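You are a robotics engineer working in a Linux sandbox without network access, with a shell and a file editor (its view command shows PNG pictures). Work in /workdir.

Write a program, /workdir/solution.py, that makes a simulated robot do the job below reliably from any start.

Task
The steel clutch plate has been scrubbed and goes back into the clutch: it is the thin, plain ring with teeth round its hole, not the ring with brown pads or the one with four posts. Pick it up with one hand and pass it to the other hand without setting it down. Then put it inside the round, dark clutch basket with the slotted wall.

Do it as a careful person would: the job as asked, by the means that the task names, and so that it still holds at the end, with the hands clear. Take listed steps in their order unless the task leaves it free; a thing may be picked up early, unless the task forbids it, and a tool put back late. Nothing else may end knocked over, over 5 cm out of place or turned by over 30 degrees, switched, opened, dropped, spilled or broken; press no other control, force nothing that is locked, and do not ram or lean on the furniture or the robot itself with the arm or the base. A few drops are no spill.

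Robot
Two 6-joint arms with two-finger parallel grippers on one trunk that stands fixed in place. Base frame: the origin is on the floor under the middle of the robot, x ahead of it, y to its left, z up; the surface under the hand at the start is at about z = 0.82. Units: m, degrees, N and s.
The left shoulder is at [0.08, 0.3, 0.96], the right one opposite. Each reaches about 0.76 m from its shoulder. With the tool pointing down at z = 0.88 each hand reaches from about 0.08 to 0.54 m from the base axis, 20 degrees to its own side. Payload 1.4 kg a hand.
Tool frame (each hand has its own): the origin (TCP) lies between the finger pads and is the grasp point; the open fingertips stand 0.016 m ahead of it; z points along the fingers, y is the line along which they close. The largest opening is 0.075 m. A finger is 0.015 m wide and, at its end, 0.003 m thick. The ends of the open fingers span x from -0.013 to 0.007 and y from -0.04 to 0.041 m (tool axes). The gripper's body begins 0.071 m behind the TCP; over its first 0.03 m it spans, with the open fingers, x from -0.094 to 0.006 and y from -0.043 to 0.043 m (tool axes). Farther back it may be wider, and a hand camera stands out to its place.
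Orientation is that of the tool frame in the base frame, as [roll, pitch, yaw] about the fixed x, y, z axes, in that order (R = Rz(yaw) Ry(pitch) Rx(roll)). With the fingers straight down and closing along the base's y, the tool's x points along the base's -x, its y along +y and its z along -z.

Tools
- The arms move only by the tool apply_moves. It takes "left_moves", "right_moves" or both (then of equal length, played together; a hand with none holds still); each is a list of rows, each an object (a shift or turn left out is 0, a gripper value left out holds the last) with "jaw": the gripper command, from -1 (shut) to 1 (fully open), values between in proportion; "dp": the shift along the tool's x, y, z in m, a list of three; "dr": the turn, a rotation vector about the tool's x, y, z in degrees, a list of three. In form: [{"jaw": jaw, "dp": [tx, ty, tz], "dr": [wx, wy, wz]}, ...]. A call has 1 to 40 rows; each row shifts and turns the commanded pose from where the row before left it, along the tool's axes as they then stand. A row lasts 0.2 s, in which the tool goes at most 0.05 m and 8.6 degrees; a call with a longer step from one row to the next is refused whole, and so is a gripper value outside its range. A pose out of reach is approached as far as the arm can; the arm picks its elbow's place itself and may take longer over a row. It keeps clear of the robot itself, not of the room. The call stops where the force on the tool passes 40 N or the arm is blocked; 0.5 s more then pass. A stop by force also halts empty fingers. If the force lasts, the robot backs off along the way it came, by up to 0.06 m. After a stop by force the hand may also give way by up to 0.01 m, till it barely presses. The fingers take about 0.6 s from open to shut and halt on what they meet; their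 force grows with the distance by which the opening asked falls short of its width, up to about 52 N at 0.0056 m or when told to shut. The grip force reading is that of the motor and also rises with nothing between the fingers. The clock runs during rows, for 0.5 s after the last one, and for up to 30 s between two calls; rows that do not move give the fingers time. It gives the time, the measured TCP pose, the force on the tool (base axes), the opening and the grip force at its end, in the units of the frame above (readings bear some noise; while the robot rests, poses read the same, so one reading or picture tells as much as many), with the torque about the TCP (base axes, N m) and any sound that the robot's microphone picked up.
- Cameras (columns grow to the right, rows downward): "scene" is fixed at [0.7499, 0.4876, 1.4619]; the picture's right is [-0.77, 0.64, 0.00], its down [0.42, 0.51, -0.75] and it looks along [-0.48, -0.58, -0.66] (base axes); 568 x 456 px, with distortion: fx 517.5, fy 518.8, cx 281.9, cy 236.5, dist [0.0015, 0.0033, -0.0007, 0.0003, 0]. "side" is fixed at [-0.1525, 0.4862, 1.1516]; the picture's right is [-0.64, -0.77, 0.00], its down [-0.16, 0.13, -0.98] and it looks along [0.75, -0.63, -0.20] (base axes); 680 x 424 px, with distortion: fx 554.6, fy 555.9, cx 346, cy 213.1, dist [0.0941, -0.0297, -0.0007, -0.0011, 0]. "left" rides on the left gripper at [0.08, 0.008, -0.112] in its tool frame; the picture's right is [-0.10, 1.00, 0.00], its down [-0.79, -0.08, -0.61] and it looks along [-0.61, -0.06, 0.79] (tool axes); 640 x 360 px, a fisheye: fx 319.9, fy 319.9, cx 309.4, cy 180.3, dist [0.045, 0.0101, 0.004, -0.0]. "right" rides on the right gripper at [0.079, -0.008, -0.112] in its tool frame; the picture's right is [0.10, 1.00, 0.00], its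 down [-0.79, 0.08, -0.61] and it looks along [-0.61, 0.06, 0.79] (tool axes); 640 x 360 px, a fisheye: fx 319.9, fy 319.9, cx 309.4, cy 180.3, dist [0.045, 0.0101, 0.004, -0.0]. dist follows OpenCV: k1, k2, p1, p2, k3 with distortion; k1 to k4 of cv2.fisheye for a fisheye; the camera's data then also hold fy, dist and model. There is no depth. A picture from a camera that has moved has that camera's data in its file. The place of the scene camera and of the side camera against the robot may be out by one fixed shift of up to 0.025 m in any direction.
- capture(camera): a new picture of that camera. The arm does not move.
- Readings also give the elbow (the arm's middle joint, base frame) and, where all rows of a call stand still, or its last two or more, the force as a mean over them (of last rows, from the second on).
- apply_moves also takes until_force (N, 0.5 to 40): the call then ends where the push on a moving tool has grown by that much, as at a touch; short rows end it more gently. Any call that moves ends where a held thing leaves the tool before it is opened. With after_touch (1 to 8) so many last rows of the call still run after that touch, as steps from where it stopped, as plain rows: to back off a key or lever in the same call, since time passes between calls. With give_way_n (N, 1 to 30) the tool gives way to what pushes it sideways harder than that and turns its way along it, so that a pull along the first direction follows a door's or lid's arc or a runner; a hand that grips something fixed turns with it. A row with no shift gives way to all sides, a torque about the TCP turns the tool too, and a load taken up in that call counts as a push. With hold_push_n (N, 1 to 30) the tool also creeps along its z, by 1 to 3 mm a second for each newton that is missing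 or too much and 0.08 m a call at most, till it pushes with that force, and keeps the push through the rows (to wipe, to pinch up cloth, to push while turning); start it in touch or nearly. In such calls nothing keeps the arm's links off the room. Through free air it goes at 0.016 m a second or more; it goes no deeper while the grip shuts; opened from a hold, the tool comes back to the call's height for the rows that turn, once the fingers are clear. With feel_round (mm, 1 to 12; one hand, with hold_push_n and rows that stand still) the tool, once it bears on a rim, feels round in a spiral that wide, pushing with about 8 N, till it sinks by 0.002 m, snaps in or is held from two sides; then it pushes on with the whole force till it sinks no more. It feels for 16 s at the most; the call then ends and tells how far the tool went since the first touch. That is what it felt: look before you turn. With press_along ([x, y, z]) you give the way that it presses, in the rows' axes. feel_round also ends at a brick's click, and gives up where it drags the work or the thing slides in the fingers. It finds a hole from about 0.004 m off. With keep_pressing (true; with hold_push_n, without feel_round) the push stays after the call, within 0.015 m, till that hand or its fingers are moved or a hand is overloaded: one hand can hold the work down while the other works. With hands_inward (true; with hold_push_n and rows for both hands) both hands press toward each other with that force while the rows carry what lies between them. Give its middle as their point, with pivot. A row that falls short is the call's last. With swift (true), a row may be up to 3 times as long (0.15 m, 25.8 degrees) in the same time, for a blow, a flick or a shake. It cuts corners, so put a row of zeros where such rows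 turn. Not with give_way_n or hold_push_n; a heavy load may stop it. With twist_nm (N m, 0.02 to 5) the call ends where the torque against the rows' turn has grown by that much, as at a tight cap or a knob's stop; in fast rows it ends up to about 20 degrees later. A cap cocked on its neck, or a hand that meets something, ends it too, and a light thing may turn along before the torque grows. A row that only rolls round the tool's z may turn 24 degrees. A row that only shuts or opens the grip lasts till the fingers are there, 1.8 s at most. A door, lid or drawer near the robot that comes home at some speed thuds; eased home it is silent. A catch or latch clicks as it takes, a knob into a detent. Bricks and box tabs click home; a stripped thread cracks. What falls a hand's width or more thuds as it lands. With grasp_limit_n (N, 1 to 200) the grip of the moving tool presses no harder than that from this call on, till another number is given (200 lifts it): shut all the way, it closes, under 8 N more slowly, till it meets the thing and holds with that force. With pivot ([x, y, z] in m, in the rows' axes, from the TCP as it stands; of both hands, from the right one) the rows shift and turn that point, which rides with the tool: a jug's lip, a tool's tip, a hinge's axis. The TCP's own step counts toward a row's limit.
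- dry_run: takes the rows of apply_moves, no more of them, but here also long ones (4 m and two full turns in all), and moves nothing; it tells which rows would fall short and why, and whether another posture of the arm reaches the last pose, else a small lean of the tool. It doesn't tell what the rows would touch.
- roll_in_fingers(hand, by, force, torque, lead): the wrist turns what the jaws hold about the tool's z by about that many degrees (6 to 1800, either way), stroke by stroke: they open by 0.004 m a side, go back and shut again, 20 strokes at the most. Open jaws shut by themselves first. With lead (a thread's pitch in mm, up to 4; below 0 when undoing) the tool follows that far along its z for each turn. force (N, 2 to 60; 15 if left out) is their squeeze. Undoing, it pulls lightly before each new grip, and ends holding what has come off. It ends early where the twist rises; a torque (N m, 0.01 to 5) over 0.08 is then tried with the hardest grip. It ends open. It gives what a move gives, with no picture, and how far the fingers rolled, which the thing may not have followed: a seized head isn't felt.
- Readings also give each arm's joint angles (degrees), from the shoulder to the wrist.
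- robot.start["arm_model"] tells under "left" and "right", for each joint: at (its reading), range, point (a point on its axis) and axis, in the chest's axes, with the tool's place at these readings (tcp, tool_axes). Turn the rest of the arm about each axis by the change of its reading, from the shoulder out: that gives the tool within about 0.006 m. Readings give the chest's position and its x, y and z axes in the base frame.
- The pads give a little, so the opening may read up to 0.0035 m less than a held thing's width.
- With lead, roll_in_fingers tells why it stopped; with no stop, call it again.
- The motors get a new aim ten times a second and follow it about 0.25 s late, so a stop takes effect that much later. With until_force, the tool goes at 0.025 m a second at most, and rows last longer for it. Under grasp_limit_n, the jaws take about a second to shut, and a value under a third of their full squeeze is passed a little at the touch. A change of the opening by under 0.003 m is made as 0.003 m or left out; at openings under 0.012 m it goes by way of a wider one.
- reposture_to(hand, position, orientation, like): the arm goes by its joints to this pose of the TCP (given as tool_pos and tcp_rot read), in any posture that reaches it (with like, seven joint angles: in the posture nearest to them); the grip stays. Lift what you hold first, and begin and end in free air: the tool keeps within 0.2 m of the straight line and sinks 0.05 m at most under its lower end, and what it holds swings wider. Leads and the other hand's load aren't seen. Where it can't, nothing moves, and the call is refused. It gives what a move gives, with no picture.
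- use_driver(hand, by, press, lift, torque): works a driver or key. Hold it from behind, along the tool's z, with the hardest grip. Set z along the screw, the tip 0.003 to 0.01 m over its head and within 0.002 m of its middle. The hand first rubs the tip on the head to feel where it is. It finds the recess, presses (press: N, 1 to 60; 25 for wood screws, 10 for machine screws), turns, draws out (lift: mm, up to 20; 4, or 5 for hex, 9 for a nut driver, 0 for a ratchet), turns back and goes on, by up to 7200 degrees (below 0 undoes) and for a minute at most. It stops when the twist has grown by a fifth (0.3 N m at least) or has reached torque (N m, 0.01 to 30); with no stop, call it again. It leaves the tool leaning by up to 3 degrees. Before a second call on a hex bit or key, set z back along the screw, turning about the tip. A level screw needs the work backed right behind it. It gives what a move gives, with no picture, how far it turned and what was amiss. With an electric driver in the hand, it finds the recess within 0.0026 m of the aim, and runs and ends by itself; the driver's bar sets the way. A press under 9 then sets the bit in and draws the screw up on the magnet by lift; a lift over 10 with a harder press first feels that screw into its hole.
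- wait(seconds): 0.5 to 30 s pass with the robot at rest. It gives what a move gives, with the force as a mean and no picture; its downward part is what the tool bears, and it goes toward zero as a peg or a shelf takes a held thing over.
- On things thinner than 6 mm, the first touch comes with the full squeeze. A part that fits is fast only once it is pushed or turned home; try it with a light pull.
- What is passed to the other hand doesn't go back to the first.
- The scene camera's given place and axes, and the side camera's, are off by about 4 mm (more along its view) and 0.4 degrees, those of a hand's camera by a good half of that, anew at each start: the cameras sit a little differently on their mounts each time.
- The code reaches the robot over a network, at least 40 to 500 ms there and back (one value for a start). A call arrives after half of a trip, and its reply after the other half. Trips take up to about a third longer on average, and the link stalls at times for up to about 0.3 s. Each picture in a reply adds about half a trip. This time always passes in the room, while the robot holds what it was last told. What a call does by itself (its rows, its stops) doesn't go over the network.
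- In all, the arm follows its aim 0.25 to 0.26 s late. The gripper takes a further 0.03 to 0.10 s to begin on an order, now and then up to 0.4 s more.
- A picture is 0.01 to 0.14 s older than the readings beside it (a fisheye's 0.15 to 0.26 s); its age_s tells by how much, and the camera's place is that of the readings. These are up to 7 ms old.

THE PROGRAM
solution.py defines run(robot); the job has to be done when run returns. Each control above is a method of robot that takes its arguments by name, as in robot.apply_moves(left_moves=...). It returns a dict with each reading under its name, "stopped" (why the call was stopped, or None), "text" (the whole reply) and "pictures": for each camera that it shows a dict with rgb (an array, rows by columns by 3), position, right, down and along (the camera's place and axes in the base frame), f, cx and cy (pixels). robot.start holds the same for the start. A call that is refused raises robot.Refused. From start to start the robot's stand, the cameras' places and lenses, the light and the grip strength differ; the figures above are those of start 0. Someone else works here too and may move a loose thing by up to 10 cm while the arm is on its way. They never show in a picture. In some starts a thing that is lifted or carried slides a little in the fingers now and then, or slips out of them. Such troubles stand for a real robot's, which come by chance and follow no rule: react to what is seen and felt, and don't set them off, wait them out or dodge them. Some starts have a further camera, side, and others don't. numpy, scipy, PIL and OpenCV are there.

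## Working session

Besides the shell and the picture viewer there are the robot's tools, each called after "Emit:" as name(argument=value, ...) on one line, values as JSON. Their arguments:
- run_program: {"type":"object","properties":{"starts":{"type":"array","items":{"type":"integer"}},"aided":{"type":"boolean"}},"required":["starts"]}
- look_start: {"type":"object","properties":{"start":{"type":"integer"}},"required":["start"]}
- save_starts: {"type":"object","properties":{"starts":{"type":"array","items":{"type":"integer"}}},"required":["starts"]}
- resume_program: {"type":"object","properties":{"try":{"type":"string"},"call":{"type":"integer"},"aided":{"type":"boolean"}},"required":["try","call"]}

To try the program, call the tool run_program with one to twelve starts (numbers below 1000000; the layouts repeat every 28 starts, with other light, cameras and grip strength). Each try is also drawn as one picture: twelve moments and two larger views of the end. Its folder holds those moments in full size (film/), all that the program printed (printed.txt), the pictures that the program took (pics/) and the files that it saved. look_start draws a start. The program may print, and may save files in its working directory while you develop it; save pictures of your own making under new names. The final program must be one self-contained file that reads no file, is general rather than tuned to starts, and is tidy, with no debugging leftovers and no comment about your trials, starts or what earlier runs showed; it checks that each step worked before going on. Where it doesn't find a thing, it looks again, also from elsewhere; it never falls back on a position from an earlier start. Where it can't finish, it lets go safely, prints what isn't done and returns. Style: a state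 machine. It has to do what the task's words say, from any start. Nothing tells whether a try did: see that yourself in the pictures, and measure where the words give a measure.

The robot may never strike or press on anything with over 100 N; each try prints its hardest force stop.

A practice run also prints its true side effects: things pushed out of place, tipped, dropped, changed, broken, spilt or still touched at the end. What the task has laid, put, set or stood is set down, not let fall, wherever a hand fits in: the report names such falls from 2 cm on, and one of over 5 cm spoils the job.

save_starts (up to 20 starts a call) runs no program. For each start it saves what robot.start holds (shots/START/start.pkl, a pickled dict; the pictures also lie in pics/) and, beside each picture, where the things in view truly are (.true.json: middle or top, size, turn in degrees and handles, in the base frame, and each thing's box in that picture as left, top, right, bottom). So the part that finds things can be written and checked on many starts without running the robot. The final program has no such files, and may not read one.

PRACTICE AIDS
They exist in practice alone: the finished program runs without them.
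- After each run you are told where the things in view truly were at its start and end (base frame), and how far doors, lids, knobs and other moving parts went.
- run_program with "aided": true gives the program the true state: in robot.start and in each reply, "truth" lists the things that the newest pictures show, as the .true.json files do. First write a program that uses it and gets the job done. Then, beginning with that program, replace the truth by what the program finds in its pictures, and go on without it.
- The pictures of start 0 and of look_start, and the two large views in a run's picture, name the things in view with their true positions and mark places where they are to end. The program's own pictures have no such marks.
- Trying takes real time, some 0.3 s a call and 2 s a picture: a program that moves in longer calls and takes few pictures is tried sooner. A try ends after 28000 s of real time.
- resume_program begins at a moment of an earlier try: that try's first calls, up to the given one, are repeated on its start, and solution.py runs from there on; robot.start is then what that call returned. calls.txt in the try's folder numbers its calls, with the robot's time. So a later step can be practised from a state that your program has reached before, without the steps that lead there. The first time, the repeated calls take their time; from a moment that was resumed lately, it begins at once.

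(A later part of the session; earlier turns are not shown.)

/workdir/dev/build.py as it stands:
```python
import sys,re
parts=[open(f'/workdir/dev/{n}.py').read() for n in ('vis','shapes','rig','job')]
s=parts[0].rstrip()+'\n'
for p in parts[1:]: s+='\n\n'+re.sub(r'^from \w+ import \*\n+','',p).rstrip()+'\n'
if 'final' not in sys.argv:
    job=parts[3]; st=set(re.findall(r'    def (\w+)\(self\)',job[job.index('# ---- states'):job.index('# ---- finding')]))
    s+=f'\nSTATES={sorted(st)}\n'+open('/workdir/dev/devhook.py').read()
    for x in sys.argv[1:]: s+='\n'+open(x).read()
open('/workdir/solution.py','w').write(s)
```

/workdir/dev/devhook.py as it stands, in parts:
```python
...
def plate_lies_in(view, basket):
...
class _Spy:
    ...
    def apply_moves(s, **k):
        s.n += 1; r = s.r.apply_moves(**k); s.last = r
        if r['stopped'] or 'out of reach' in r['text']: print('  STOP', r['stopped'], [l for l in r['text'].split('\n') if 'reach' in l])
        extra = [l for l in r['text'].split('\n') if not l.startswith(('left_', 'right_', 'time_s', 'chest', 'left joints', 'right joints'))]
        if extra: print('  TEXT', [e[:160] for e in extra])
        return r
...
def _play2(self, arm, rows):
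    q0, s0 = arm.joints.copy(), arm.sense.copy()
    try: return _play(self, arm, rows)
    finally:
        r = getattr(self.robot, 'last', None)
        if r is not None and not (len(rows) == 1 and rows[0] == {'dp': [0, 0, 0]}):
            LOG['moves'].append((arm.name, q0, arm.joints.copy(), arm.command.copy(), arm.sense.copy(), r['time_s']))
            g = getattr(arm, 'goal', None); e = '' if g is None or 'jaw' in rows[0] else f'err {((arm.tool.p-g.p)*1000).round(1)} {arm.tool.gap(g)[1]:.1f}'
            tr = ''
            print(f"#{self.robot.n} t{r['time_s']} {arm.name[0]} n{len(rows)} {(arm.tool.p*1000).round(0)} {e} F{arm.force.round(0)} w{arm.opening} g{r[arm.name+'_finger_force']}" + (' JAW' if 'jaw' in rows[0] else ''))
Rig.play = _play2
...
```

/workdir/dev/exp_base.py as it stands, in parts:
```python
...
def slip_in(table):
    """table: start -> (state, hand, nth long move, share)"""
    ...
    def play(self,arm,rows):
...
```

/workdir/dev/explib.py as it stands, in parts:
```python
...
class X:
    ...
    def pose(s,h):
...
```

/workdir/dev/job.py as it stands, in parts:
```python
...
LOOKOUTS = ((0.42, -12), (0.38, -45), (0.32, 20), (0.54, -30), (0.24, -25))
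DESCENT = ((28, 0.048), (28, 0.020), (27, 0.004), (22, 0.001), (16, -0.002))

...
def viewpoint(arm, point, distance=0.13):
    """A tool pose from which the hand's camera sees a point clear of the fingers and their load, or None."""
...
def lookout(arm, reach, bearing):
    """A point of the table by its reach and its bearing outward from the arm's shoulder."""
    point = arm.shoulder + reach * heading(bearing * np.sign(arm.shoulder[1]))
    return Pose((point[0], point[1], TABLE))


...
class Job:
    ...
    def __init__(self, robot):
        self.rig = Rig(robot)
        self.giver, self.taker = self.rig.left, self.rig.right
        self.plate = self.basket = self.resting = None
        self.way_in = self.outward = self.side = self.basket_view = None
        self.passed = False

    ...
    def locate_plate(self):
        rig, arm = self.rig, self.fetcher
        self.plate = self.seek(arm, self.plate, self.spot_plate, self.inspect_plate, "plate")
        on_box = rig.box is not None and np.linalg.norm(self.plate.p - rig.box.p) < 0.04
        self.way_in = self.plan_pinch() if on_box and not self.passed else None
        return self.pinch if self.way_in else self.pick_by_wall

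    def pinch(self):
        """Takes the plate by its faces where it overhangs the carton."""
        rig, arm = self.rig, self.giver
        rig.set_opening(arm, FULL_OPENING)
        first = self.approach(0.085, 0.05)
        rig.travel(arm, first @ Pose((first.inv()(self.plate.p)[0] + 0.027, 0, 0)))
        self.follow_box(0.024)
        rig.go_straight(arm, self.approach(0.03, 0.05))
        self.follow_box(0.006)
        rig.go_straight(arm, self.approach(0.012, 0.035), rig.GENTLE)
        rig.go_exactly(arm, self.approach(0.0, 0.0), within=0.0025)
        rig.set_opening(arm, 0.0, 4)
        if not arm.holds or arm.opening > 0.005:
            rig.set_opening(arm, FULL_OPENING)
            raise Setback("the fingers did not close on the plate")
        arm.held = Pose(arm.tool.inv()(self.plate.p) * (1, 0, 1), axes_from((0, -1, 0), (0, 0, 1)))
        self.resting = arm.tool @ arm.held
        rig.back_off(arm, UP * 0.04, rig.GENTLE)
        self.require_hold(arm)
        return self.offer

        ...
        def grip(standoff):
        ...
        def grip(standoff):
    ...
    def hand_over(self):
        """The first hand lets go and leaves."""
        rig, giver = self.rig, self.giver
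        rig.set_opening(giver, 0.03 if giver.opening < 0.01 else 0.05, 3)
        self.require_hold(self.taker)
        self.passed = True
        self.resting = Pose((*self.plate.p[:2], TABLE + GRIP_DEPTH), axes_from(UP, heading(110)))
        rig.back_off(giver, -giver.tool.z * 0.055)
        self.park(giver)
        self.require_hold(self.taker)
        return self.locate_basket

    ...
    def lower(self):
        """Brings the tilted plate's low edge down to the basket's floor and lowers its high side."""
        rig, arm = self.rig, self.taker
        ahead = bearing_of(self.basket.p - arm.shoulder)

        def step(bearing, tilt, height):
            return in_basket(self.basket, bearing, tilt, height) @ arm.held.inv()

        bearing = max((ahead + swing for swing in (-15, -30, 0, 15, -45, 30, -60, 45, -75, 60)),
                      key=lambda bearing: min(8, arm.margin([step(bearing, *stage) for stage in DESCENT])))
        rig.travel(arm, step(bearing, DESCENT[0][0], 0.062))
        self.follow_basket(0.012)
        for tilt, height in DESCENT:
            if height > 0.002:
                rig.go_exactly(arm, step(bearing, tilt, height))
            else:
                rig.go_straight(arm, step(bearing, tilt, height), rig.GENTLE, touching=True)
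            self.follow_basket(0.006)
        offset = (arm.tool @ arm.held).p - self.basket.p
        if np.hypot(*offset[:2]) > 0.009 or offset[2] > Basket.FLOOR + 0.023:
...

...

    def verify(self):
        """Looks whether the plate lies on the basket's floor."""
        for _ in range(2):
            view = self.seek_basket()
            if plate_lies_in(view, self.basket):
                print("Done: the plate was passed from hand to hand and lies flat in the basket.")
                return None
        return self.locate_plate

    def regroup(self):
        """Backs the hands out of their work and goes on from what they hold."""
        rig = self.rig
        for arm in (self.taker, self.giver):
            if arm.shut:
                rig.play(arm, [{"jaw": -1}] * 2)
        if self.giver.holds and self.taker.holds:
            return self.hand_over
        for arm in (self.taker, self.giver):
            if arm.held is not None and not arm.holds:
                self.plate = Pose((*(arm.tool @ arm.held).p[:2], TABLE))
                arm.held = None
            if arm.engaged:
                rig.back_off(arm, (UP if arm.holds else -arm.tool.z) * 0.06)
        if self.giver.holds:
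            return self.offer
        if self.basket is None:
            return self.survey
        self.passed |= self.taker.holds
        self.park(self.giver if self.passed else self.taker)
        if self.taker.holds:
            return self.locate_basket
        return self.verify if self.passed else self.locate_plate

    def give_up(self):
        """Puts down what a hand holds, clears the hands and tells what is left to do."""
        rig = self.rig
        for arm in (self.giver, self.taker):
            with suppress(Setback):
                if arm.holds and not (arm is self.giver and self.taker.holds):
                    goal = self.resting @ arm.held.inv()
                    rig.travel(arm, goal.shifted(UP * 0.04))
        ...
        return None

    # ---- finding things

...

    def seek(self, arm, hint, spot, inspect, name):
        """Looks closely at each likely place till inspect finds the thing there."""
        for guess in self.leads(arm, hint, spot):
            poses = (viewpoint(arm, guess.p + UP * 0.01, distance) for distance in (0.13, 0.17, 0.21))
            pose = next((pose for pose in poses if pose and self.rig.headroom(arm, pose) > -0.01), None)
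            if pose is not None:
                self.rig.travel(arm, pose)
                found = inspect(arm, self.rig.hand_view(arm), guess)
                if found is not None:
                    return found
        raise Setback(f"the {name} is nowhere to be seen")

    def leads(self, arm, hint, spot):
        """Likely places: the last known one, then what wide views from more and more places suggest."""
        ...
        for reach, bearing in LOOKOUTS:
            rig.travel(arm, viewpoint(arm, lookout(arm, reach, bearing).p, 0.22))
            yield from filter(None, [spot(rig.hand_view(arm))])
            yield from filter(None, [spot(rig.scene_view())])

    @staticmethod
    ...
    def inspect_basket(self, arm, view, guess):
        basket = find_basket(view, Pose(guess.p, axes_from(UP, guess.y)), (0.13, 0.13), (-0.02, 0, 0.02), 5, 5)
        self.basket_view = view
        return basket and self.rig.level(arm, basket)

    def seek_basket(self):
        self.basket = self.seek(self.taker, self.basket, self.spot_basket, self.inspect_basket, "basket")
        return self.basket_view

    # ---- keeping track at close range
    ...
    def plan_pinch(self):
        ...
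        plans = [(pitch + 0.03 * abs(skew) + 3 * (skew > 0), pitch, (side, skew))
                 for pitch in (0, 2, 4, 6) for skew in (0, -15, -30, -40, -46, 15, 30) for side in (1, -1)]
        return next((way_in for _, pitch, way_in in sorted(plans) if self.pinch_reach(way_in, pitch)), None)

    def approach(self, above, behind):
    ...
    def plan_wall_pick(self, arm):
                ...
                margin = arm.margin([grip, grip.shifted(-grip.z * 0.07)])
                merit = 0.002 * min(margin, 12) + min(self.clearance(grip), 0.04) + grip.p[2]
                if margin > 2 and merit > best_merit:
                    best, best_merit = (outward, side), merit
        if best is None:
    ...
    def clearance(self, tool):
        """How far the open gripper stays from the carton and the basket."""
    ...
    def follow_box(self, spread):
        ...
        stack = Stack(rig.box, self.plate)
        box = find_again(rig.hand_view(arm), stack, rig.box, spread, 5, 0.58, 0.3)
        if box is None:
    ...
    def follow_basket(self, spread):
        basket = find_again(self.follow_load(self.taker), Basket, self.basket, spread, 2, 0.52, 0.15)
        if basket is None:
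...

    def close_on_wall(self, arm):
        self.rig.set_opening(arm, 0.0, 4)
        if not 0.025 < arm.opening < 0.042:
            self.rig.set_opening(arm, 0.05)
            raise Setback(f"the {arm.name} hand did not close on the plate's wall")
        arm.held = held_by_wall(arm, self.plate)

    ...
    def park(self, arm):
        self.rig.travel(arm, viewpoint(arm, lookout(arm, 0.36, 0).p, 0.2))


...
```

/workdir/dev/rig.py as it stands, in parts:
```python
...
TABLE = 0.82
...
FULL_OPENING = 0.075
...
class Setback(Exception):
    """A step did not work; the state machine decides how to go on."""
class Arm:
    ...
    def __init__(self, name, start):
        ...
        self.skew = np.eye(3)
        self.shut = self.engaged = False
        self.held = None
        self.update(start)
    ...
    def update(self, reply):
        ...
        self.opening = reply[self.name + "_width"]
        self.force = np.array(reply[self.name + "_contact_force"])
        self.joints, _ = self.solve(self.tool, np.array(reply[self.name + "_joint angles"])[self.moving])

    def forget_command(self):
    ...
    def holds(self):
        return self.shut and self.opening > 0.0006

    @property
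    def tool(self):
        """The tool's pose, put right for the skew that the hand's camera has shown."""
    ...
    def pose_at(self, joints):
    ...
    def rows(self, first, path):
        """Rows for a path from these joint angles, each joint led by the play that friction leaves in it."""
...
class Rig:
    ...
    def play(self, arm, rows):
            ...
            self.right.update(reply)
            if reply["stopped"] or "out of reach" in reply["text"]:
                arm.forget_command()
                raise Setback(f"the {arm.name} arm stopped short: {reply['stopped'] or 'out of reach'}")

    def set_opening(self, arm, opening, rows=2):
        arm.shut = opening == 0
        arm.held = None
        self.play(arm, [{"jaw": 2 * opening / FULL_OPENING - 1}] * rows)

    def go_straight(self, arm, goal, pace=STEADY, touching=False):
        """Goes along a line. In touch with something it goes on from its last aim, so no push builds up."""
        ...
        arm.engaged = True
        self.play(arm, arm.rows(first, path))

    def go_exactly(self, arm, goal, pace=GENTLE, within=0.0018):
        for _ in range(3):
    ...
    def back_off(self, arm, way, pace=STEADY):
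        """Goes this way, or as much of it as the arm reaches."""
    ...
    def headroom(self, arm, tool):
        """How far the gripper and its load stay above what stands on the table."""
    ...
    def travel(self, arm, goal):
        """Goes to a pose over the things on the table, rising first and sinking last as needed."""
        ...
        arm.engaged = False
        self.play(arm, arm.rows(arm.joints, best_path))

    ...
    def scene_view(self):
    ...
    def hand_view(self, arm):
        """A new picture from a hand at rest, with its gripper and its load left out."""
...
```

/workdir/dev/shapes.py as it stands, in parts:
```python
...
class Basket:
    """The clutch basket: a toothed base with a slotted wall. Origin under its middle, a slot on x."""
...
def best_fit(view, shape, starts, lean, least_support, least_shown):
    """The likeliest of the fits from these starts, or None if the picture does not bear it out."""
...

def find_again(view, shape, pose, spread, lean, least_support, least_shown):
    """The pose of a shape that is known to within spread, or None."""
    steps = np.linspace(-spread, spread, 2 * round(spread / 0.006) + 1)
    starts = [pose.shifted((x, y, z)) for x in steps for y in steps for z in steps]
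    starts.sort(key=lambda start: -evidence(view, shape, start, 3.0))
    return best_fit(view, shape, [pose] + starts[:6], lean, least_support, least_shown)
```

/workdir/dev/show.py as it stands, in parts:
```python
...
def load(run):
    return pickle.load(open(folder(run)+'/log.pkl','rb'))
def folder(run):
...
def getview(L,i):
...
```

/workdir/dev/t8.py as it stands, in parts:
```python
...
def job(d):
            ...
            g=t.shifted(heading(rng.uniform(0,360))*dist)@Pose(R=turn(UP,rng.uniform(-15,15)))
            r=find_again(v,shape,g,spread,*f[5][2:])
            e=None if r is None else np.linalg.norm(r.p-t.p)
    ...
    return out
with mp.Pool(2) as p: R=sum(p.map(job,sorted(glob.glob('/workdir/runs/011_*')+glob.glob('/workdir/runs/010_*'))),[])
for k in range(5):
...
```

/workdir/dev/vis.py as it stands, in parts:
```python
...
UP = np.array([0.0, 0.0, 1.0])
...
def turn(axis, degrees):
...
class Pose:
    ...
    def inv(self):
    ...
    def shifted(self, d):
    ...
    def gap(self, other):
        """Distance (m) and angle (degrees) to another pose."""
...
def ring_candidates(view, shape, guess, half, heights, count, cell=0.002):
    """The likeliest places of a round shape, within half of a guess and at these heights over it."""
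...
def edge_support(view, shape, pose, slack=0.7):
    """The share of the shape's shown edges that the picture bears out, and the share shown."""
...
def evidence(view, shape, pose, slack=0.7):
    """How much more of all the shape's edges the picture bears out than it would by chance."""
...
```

```bash
cd /workdir/dev; python3 - <<'E'
s=open('shapes.py').read()
old=s[s.index('def find_again'):]
new='''def find_again(view, shape, pose, spread, lean, least_support, least_shown):
    """The pose of a shape that is known to within spread unless it has been moved, or None."""
    near = np.linspace(-spread, spread, 2 * round(spread / 0.006) + 1)
    far = np.linspace(-0.049, 0.049, 15)
    starts = [pose]
    for shifts in (product(near, near, near), product(far, far, [0.0])):
        starts += sorted(map(pose.shifted, shifts), key=lambda start: -evidence(view, shape, start, 3.0))[:5]
    return best_fit(view, shape, starts, lean, least_support, least_shown)
'''
s=s.replace(old,new)
open('shapes.py','w').write(s)
E
time python3 t8.py
```

```text
Basket 0 0.015 none 5 ok 11 bad [(8, 0.55, 0.4), (37, 0.55, 0.52)]
Basket 0 0.025 none 5 ok 13 bad []
Basket 0 0.04 none 4 ok 14 bad []
Basket 0 0.06 none 13 ok 5 bad []
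Basket 0 0.09 none 18 ok 0 bad []
  true support [0.645  0.6908 0.7403] shown [0.3314 0.3725 0.4294]
Basket 1 0.015 none 2 ok 14 bad [(11, 0.61, 0.38), (17, 0.56, 0.44)]
Basket 1 0.025 none 4 ok 13 bad [(20, 0.65, 0.32)]
Basket 1 0.04 none 3 ok 14 bad [(22, 0.67, 0.31)]
Basket 1 0.06 none 15 ok 0 bad [(19, 0.53, 0.47), (22, 0.52, 0.47), (23, 0.54, 0.39)]
Basket 1 0.09 none 18 ok 0 bad []
  true support [0.6662 0.672  0.7489] shown [0.1399 0.375  0.4284]
Basket 2 0.015 none 0 ok 15 bad [(9, 0.61, 0.43), (9, 0.53, 0.45)]
Basket 2 0.025 none 1 ok 12 bad [(9, 0.63, 0.45), (9, 0.61, 0.43), (9, 0.6, 0.44), (9, 0.63, 0.45)]
Basket 2 0.04 none 3 ok 10 bad [(10, 0.66, 0.47), (15, 0.58, 0.44), (9, 0.62, 0.44), (9, 0.6, 0.43)]
Basket 2 0.06 none 10 ok 4 bad [(9, 0.64, 0.44), (8, 0.53, 0.44), (9, 0.6, 0.43)]
Basket 2 0.09 none 17 ok 0 bad []
  true support [0.7029 0.7358 0.7558] shown [0.5    0.5043 0.5212]
Stack 3 0.015 none 0 ok 18 bad []
Stack 3 0.025 none 0 ok 18 bad []
Stack 3 0.04 none 0 ok 18 bad []
Stack 3 0.06 none 0 ok 18 bad []
Stack 3 0.09 none 13 ok 1 bad [(140, 0.66, 0.37), (147, 0.69, 0.35), (144, 0.72, 0.42), (136, 0.64, 0.48)]
  true support [0.822  0.8256 0.8725] shown [0.7551 0.7586 0.7934]
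Stack 4 0.015 none 1 ok 16 bad [(8, 0.7, 0.94)]
Stack 4 0.025 none 0 ok 17 bad [(7, 0.72, 0.94)]
Stack 4 0.04 none 0 ok 17 bad [(5, 0.71, 0.94)]
Stack 4 0.06 none 0 ok 17 bad [(9, 0.66, 0.73)]
Stack 4 0.09 none 13 ok 0 bad [(30, 0.72, 0.83), (20, 0.67, 0.94), (31, 0.62, 0.92), (23, 0.61, 0.89), (38, 0.66, 0.91)]
  true support [0.7119 0.7501 0.8045] shown [0.5752 0.8638 0.925 ]
real	2m7.498s
user	4m10.527s
sys	0m0.314s
```

```bash
cd /workdir/dev; python3 - <<'E'
s=open('shapes.py').read()
old=s[s.index('def find_again'):]
new='''def find_again(view, shape, pose, spread, lean, least_support, least_shown):
    """The pose of a shape that was known to within spread, or None; farther off it has to show more clearly."""
    near = np.linspace(-spread, spread, 2 * round(spread / 0.006) + 1)
    far = np.linspace(-0.049, 0.049, 15)
    starts = [pose]
    for shifts in (product(near, near, near), product(far, far, [0.0])):
        starts += sorted(map(pose.shifted, shifts), key=lambda start: -evidence(view, shape, start, 3.0))[:5]
    found = best_fit(view, shape, starts, lean, least_support, least_shown)
    if found is None or np.abs(found.p - pose.p).max() < spread + 0.002:
        return found
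    return found if edge_support(view, shape, found)[0] > least_support + 0.1 else None
'''
s=s.replace(old,new)
open('shapes.py','w').write(s)
s=open('t8.py').read()
s=s.replace("r=find_again(v,shape,g,spread,*f[5][2:])","r=find_again(v,shape,g,spread,*((2,.56,.12) if shape is Basket else (5,.66,.5)))")
open('t8.py','w').write(s)
E
time python3 t8.py | grep -v true; grep -h Stack ../runs/009*/trace.txt ../runs/01[0-2]*/trace.txt | sed -E 's/.*sup \[([0-9.]+) +([0-9.]+).*/\1 \2/' | sort | head -8;  grep -h "Basket.*plate-in" ../runs/00[89]*/trace.txt ../runs/01[0-2]*/trace.txt | sed -E 's/.*sup \[([0-9.]+) +([0-9.]+).*/\1 \2/' | awk '$2<0.8' | sort | head -8
```

```text
Basket 0 0.015 none 2 ok 16 bad []
Basket 0 0.025 none 3 ok 15 bad []
Basket 0 0.04 none 10 ok 8 bad []
Basket 0 0.06 none 8 ok 10 bad []
Basket 0 0.09 none 18 ok 0 bad []
Basket 1 0.015 none 9 ok 8 bad [(22, 0.68, 0.31)]
Basket 1 0.025 none 8 ok 10 bad []
Basket 1 0.04 none 9 ok 9 bad []
Basket 1 0.06 none 14 ok 4 bad []
Basket 1 0.09 none 18 ok 0 bad []
Basket 2 0.015 none 9 ok 8 bad []
Basket 2 0.025 none 8 ok 9 bad []
Basket 2 0.04 none 8 ok 9 bad []
Basket 2 0.06 none 15 ok 1 bad [(16, 0.71, 0.31)]
Basket 2 0.09 none 17 ok 0 bad []
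Stack 3 0.015 none 0 ok 18 bad []
Stack 3 0.025 none 0 ok 18 bad []
Stack 3 0.04 none 0 ok 18 bad []
Stack 3 0.06 none 1 ok 17 bad []
Stack 3 0.09 none 18 ok 0 bad []
Stack 4 0.015 none 3 ok 15 bad []
Stack 4 0.025 none 3 ok 15 bad []
Stack 4 0.04 none 3 ok 15 bad []
Stack 4 0.06 none 3 ok 15 bad []
Stack 4 0.09 none 18 ok 0 bad []
0.71 0.87
0.74 0.93
0.75 0.93
0.76 0.88
0.77 0.93
0.77 0.93
0.79 0.87
0.79 0.93
0.56 0.48
0.6 0.59
0.61 0.66
0.61 0.67
0.64 0.21
0.64 0.42
0.65 0.42
0.65 0.44
real	2m7.625s
user	4m8.729s
sys	0m0.335s
```

```bash
cd /workdir/dev; grep "Basket.*plate-in.*" ../runs/00[89]*/trace.txt ../runs/01[0-2]*/trace.txt | grep -E "sup \[0\.(5|6 |6[0-2])" | grep -vE " (1\. |0\.9.)\]" | cut -c1-170; sed -i 's/least_support + 0.1 else/least_support + 0.14 else/' shapes.py; sed -i 's/(2,.56,.12)/(2,.53,.12)/; s/(5,.66,.5)/(5,.62,.5)/' t8.py; python3 t8.py | grep -v true | grep -v 'bad \[\]'
```

```text
../runs/008_start2/trace.txt:  v10 Basket [ 477.5 -112.4  816.7] lean 0.5 sup [0.62 1.  ] plate-in-basket [-82.4 105.7 128.3] tilt 9.3
../runs/012_start2/trace.txt:  v16 Basket [ 485.6 -105.3  813.5] lean 0.9 sup [0.56 0.48] plate-in-basket [-0.4 -1.2 94.3] tilt 27.7
../runs/012_start2/trace.txt:  v19 Basket [ 485.8 -108.5  814.3] lean 0.3 sup [0.6  0.59] plate-in-basket [-3.1 -0.7 36. ] tilt 27.2
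../runs/012_start2/trace.txt:  v20 Basket [ 485.8 -109.2  815.1] lean 0.5 sup [0.61 0.66] plate-in-basket [-3.3  0.1 27.6] tilt 22.2
../runs/012_start2/trace.txt:  v21 Basket [ 485.  -109.   815.6] lean 0.4 sup [0.61 0.67] plate-in-basket [-1.6  1.1 22.7] tilt 16.9
Basket 0 0.015 none 3 ok 14 bad [(14, 0.54, 0.42)]
Basket 1 0.015 none 9 ok 8 bad [(21, 0.68, 0.32)]
Basket 2 0.06 none 16 ok 0 bad [(16, 0.71, 0.34)]
Stack 4 0.04 none 2 ok 15 bad [(7, 0.81, 0.56)]
```

```bash
cd /workdir/dev; echo basket-wide; grep -h "Basket \[" ../runs/009*/trace.txt ../runs/01[0-2]*/trace.txt | grep -v " v0 " | sed -E 's/.*sup \[([0-9.]+) +([0-9.]+).*/\1 \2/' | awk '$2>0.8{print $1}' | sort | uniq -c | head -8 | tr '\n' ' '; echo; echo basket-scene; grep -h "v0 Basket" ../runs/009*/trace.txt ../runs/01[0-1]*/trace.txt | sed -E 's/.*sup \[([0-9.]+) +([0-9.]+).*/\1/' | sort | tr '\n' ' '; echo; echo box;  grep -h " Box " ../runs/009*/trace.txt ../runs/01[0-1]*/trace.txt | sed -E 's/.*sup \[([0-9.]+) +([0-9.]+).*/\1/' | sort | tr '\n' ' '; echo; echo plate; grep -h " Plate " ../runs/009*/trace.txt ../runs/01[0-2]*/trace.txt | sed -E 's/.*sup \[([0-9.]+) +([0-9.]+) *\] teeth ([0-9.]+) clut ([0-9.]+).*/\1 \3 \4/' | awk '{print $1+$2, $0}' | sort -n | head -12; grep -h NONE ../runs/009*/trace.txt ../runs/01[0-2]*/trace.txt;  grep -h teeth-in ../runs/009*/trace.txt ../runs/01[0-2]*/trace.txt | sed -E 's/.*\(([0-9.]+),.*/\1/' | sort | tr '\n' ' '
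```

```text
basket-wide
      2 0.6       1 0.61       2 0.62       1 0.63       2 0.64       2 0.65       1 0.66       3 0.67 
basket-scene
  v0 Basket NONE   v0 Basket NONE   v0 Basket NONE   v0 Basket NONE   v0 Basket NONE 0.61 0.62 0.62 0.63 0.63 0.67 0.67 0.68 0.68 0.68 0.69 0.7 0.71 0.72 0.73 0.73 0.73 0.73 0.74 0.74 0.75 
box
0.82 0.83 0.84 0.85 0.85 0.86 0.86 0.88 0.88 0.88 0.89 0.89 0.9 0.9 0.9 0.9 0.9 0.9 0.91 0.91 0.91 0.91 0.92 0.92 0.93 0.93 
plate
0   v0 Plate NONE
0   v0 Plate NONE
0   v0 Plate NONE
0   v0 Plate NONE
0   v0 Plate NONE
0.7 0.61 0.09 0.00
0.76 0.73 0.03 0.00
0.8 0.69 0.11 0.07
0.84 0.73 0.11 0.08
0.85 0.6 0.25 0.03
0.87 0.8 0.07 0.23
0.9 0.8 0.10 0.00
  v0 Plate NONE
  v0 Basket NONE
  v0 Basket NONE
  v0 Plate NONE
  v0 Plate NONE
  v11 Basket NONE
  v0 Basket NONE
  v0 Basket NONE
  v0 Basket NONE
  v0 Plate NONE
  v0 Basket NONE
  v0 Plate NONE
  v0 Basket NONE
0.12 0.13 0.14 0.19 0.64 0.71 0.72 0.73 0.75 0.77 0.77 0.78 0.78 0.78 0.79 0.8 0.81 0.81 0.82 0.84 0.85 0.85 0.85 0.86 0.86 0.86 0.88 0.89 0.89 0.89 0.9 0.9 0.91 
```

```bash
cd /workdir/dev; cat > t9.py <<'E'
from show import *
import multiprocessing as mp
def job(d):
    L=pickle.load(open(d+'/log.pkl','rb'));out=[]
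    bs=[f for f in L['fits'] if f[2]=='Basket' and f[3] is not None and f[0]>0]
    b=np.median([f[3][0] for f in bs],axis=0)
    ids=[bs[0][0],bs[-1][0]]+[f[0] for f in L['fits'] if f[2]=='Box'][:1]
    for i in ids:
        v=getview(L,i);g=Pose((*(v.eye+v.axes[2]*(0.82-v.eye[2])/v.axes[2][2])[:2],0.82))
        for c in ring_candidates(v,Basket,g,(.25,.3),(-.02,0,.02),8):
            r=best_fit(v,Basket,[c@Pose(R=turn(UP,s)) for s in Basket.SPINS],5,0,.5)
            if r is not None:
                out.append((round(edge_support(v,Basket,r)[0],2),round(edge_support(v,Basket,r)[1],2),int(1000*np.linalg.norm(r.p-b)),(r.p*1000).round().tolist(),d[-11:],i))
    return out
with mp.Pool(2) as p: R=sum(p.map(job,sorted(glob.glob('/workdir/runs/011_*')+glob.glob('/workdir/runs/010_*'))),[])
for r in sorted([r for r in R if r[2]>20])[::-1][:12]: print(r)
E
time python3 t9.py
```

```text
(0.67, 0.93, 24, [501.0, -133.0, 833.0], '011_start24', 1)
(0.67, 0.93, 24, [501.0, -133.0, 833.0], '011_start24', 1)
(0.52, 0.7, 520, [853.0, 218.0, 794.0], '011_start24', 3)
(0.52, 0.65, 619, [1031.0, 211.0, 814.0], '/010_start4', 3)
(0.51, 0.67, 649, [1070.0, 207.0, 798.0], '/010_start4', 3)
(0.5, 0.68, 542, [932.0, 209.0, 843.0], '/010_start4', 3)
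(0.49, 1.0, 514, [852.0, 259.0, 807.0], '011_start23', 2)
(0.49, 0.83, 519, [909.0, 209.0, 818.0], '011_start22', 2)
(0.49, 0.8, 610, [991.0, 187.0, 794.0], '011_start21', 3)
(0.49, 0.79, 498, [883.0, 204.0, 794.0], '011_start25', 2)
(0.49, 0.7, 657, [1080.0, 205.0, 794.0], '/010_start4', 3)
(0.48, 1.0, 521, [861.0, 259.0, 802.0], '011_start23', 2)
real	0m23.662s
user	0m46.019s
sys	0m0.587s
```

```bash
cd /workdir/dev; cat > t10.py <<'E'
from show import *
J={}
for d in sorted(glob.glob('/workdir/runs/009_*')+glob.glob('/workdir/runs/01[0-2]_*')):
    L=pickle.load(open(d+'/log.pkl','rb'))
    bs=[f for f in L['fits'] if f[2]=='Basket' and f[4] is not None and f[5][-1]==0.15]
    ss=[f for f in L['fits'] if f[2]=='Stack']
    for name,fs in (('b',bs),('s',ss)):
        for k,f in enumerate(fs[:6]):
            if f[3] is not None: J.setdefault((name,k),[]).append(round(1000*np.abs(f[3][0]-f[5][1][0][0]).max(),1))
for k,v in J.items(): print(k,sorted(v)[-8:])
E
python3 t10.py
```

```text
('b', 0) [np.float64(8.0), np.float64(8.0), np.float64(8.6), np.float64(9.6), np.float64(9.7), np.float64(9.9), np.float64(10.3), np.float64(14.7)]
('b', 1) [np.float64(2.0), np.float64(2.2), np.float64(2.3), np.float64(2.3), np.float64(2.5), np.float64(2.6), np.float64(3.1), np.float64(21.4)]
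('b', 2) [np.float64(1.5), np.float64(1.6), np.float64(1.7), np.float64(1.7), np.float64(1.7), np.float64(1.8), np.float64(1.9), np.float64(2.4)]
('b', 3) [np.float64(1.3), np.float64(1.5), np.float64(1.7), np.float64(1.7), np.float64(1.7), np.float64(2.1), np.float64(2.3), np.float64(15.6)]
('b', 4) [np.float64(1.9), np.float64(1.9), np.float64(2.0), np.float64(2.0), np.float64(2.0), np.float64(2.0), np.float64(2.4), np.float64(20.2)]
('b', 5) [np.float64(1.2), np.float64(1.3), np.float64(1.3), np.float64(1.5), np.float64(1.9), np.float64(2.0), np.float64(2.1), np.float64(2.7)]
('s', 0) [np.float64(12.8), np.float64(14.3), np.float64(15.5), np.float64(15.9), np.float64(15.9), np.float64(18.1), np.float64(22.8), np.float64(23.0)]
('s', 1) [np.float64(2.0), np.float64(2.2), np.float64(2.2), np.float64(2.3), np.float64(3.5), np.float64(3.5), np.float64(3.9), np.float64(6.5)]
```

```bash
cd /workdir/dev; cp job.py job_v2.py; cp rig.py rig_v2.py; python3 - <<'E'
def sub(s,a,b):
    assert s.count(a)==1,(s.count(a),a)
    return s.replace(a,b)
s=open('rig.py').read()
s=sub(s,'''        self.shut = self.engaged = False
''','''        self.engaged = False
''')
s=sub(s,'''        self.force = np.array(reply[self.name + "_contact_force"])
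''','''        self.squeeze = reply[self.name + "_finger_force"]
''')
s=sub(s,'''        return self.shut and self.opening > 0.0006
''','''        return self.held is not None and self.opening > 0.0006
''')
s=sub(s,'''            if reply["stopped"] or "out of reach" in reply["text"]:
                arm.forget_command()
                raise Setback(f"the {arm.name} arm stopped short: {reply['stopped'] or 'out of reach'}")

    def set_opening(self, arm, opening, rows=2):
        arm.shut = opening == 0
        arm.held = None
''','''            if reply["stopped"]:
                arm.forget_command()
                raise Setback(reply["stopped"])

    def follow(self, arm, first, path):
        """Plays a path of joint angles and checks that the tool has got to its end."""
        self.play(arm, arm.rows(first, path))
        distance, degrees = arm.tool.gap(arm.pose_at(path[-1]))
        if distance > 0.035 or degrees > 12:
            raise Setback(f"the {arm.name} arm fell short of its pose")

    def set_opening(self, arm, opening, rows=2):
        arm.held = None
''')
s=sub(s,'''        self.play(arm, arm.rows(first, path))

    def go_exactly''','''        self.follow(arm, first, path)

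    def go_exactly''')
s=sub(s,'''        self.play(arm, arm.rows(arm.joints, best_path))''','''        self.follow(arm, arm.joints, best_path)''')
s=s.replace('def follow(self','def play_path(self').replace('self.follow(arm','self.play_path(arm')
open('rig.py','w').write(s)

s=open('job.py').read()
s=sub(s,'''        self.way_in = self.outward = self.side = self.basket_view = None
''','''        self.way_in = self.outward = self.side = None
''')
s=sub(s,'''        self.plate = self.seek(arm, self.plate, self.spot_plate, self.inspect_plate, "plate")
''','''        self.plate, _ = self.seek(arm, self.plate, self.spot_plate, self.inspect_plate, "plate")
''')
s=sub(s,'''        rig.set_opening(arm, 0.0, 4)
        if not arm.holds or arm.opening > 0.005:
            rig.set_opening(arm, FULL_OPENING)
            raise Setback("the fingers did not close on the plate")
''','''        self.close(arm, 0.0006, 0.005)
''')
s=sub(s,'''        rig, giver = self.rig, self.giver
        rig.set_opening(giver, 0.03''','''        rig, giver = self.rig, self.giver
        giver.engaged = True
        rig.set_opening(giver, 0.03''')
s=sub(s,'''        rig.travel(arm, step(bearing, DESCENT[0][0], 0.062))
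        self.follow_basket(0.012)
        for tilt, height in DESCENT:
            if height > 0.002:
                rig.go_exactly(arm, step(bearing, tilt, height))
            else:
                rig.go_straight(arm, step(bearing, tilt, height), rig.GENTLE, touching=True)
            self.follow_basket(0.006)
''','''        rig.travel(arm, step(bearing, *HOVER))
        self.follow_basket(0.018)
        for tilt, height in DESCENT:
            for _ in range(3):
                if height > 0.002:
                    rig.go_exactly(arm, step(bearing, tilt, height))
                else:
                    rig.go_straight(arm, step(bearing, tilt, height), rig.GENTLE, touching=True)
                self.follow_basket(0.006)
                if np.hypot(*(step(bearing, tilt, height).p - arm.tool.p)[:2]) < 0.006:
                    break
            else:
                raise Setback("the plate does not come over the basket's middle")
''')
s=sub(s,'''DESCENT = (''','''HOVER = (28, 0.062)
DESCENT = (''')
s=s[:s.index('    def verify(self):')]+'''    def verify(self):
        if not self.plate_in_basket():
            raise Setback("the plate does not lie flat in the basket")
        return self.finish

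    def finish(self):
        print("Done: the plate was passed from hand to hand and lies flat in the basket.")

    def regroup(self):
        """Backs the hands out of their work, an empty one first, and goes on from what they hold."""
        rig, arms = self.rig, (self.taker, self.giver)
        for arm in arms:
            if arm.held is not None:
                rig.play(arm, [{"jaw": -1}] * 2)
                self.plate = Pose((*(arm.tool @ arm.held).p[:2], TABLE))
                arm.held = arm.held if arm.holds else None
        if self.giver.holds and self.taker.holds:
            return self.hand_over
        for arm in sorted(arms, key=lambda arm: arm.holds):
            if arm.engaged:
                rig.back_off(arm, (UP if arm.holds else -arm.tool.z) * 0.06)
        if self.giver.holds:
            return self.offer
        if self.basket is None:
            return self.survey
        self.passed |= self.taker.holds
        self.park(self.giver if self.passed else self.taker)
        if self.taker.holds:
            return self.locate_basket
        return self.finish if self.passed and self.plate_in_basket() else self.locate_plate

    def give_up(self):
        """Puts down what a hand holds, clears the hands and tells what is left to do."""
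        rig = self.rig
        for arm in (self.giver, self.taker):
            with suppress(Setback):
                if arm.holds and not (arm is self.giver and self.taker.holds):
                    goal = self.resting @ arm.held.inv()
                    rig.travel(arm, goal.shifted(UP * 0.04))
                    rig.go_straight(arm, goal.shifted(-UP * 0.005), rig.GENTLE)
            with suppress(Setback):
                if arm.holds:
                    rig.set_opening(arm, arm.opening + 0.02)
                if arm.engaged:
                    rig.back_off(arm, -arm.tool.z * 0.06)
        left_to_do = "put in the basket" if self.passed else "passed to the other hand or put in the basket"
        print(f"Not done: the plate has not been {left_to_do}.")

'''+s[s.index('    # ---- finding things'):]
s=sub(s,'''        """Looks closely at each likely place till inspect finds the thing there."""
        for guess in self.leads(arm, hint, spot):
            poses = (viewpoint(arm, guess.p + UP * 0.01, distance) for distance in (0.13, 0.17, 0.21))
            pose = next((pose for pose in poses if pose and self.rig.headroom(arm, pose) > -0.01), None)
            if pose is not None:
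                self.rig.travel(arm, pose)
                found = inspect(arm, self.rig.hand_view(arm), guess)
                if found is not None:
                    return found
        raise Setback(f"the {name} is nowhere to be seen")
''','''        """Looks closely at each likely place till inspect finds the thing; gives its pose and that view."""
        for guess in self.leads(arm, hint, spot):
            if self.face(arm, guess.p + UP * 0.01, (0.13, 0.17, 0.21)):
                view = self.rig.hand_view(arm)
                found = inspect(arm, view, guess)
                if found is not None:
                    return found, view
        raise Setback(f"the {name} is nowhere to be seen")

    def face(self, arm, point, distances):
        """Brings the hand's camera to bear on a point from the first of these distances that it can."""
        for distance in distances:
            pose = viewpoint(arm, point, distance)
            if pose is not None and self.rig.headroom(arm, pose) > -0.01:
                self.rig.travel(arm, pose)
                return True
        return False
''')
s=sub(s,'''            rig.travel(arm, viewpoint(arm, lookout(arm, reach, bearing).p, 0.22))
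            yield from filter(None, [spot(rig.hand_view(arm))])
            yield from filter(None, [spot(rig.scene_view())])
''','''            if self.face(arm, lookout(arm, reach, bearing), (0.22, 0.26)):
                yield from filter(None, [spot(rig.hand_view(arm))])
                yield from filter(None, [spot(rig.scene_view())])
''')
s=sub(s,'''    return Pose((point[0], point[1], TABLE))
''','''    return np.array([point[0], point[1], TABLE])
''')
s=sub(s,'''        self.basket_view = view
''','')
s=sub(s,'''        self.basket = self.seek(self.taker, self.basket, self.spot_basket, self.inspect_basket, "basket")
        return self.basket_view
''','''        self.basket, view = self.seek(self.taker, self.basket, self.spot_basket, self.inspect_basket, "basket")
        return view

    def plate_in_basket(self):
        view = self.seek_basket()
        return plate_lies_in(view, self.basket)
''')
s=sub(s,'''        self.rig.travel(arm, viewpoint(arm, lookout(arm, 0.36, 0).p, 0.2))
''','''        self.face(arm, lookout(arm, 0.36, 0), (0.2, 0.24, 0.28))
''')
s=sub(s,'''    def close_on_wall(self, arm):
        self.rig.set_opening(arm, 0.0, 4)
        if not 0.025 < arm.opening < 0.042:
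            self.rig.set_opening(arm, 0.05)
            raise Setback(f"the {arm.name} hand did not close on the plate's wall")
        arm.held''','''    def close(self, arm, least, most):
        """Shuts the hand, and opens it again unless it squeezes something of this width."""
        before = arm.opening
        with suppress(Setback):
            self.rig.set_opening(arm, 0.0, 4)
        if not least < arm.opening < most or arm.squeeze < 15:
            self.rig.set_opening(arm, min(before, FULL_OPENING))
            raise Setback(f"the {arm.name} hand did not close on the plate")

    def close_on_wall(self, arm):
        self.close(arm, 0.025, 0.042)
        arm.held''')
s=sub(s,"spread, 5, 0.58, 0.3)","spread, 5, 0.62, 0.4)")
s=sub(s,"spread, 2, 0.52, 0.15)","spread, 2, 0.53, 0.12)")
s=sub(s,'''                 for pitch in (0, 2, 4, 6) for skew in (0, -15, -30, -40, -46, 15, 30) for side in (1, -1)]
''','''                 for pitch in (0, 2, 4, 6) for skew in (0, -15, -30, -40, -46, 15, 30) for side in (1, -1)
                 if side * self.rig.box.inv()(self.plate.p)[0] > -0.008]
''')
s=sub(s,'''                merit = 0.002 * min(margin, 12) + min(self.clearance(grip), 0.04) + grip.p[2]
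                if margin > 2 and merit > best_merit:
''','''                room = self.clearance(grip)
                merit = 0.002 * min(margin, 12) + min(room, 0.04) + grip.p[2]
                if margin > 2 and room > -0.008 and merit > best_merit:
''')
open('job.py','w').write(s)
s=open('devhook.py').read()
s=s.replace("F{arm.force.round(0)}","F{np.round(r[arm.name+'_contact_force'])}")
s=s.replace("if extra: print('  TEXT', [e[:160] for e in extra])","extra = [e for e in extra if 'out of reach' not in e and not e.startswith('stopped')]\n        if extra: print('  TEXT', [e[:160] for e in extra])")
open('devhook.py','w').write(s)
E
cat > exp_slip.py <<'E'
slip_in({4:('pinch','left',1,.6),5:('offer','left',1,.2),6:('lower','right',1,1.0),7:('lower','right',1,.85),8:('lower','right',1,.7),9:('offer','left',1,.4)})
E
python3 build.py exp_base.py exp_slip.py
```

```text
(no output)
```

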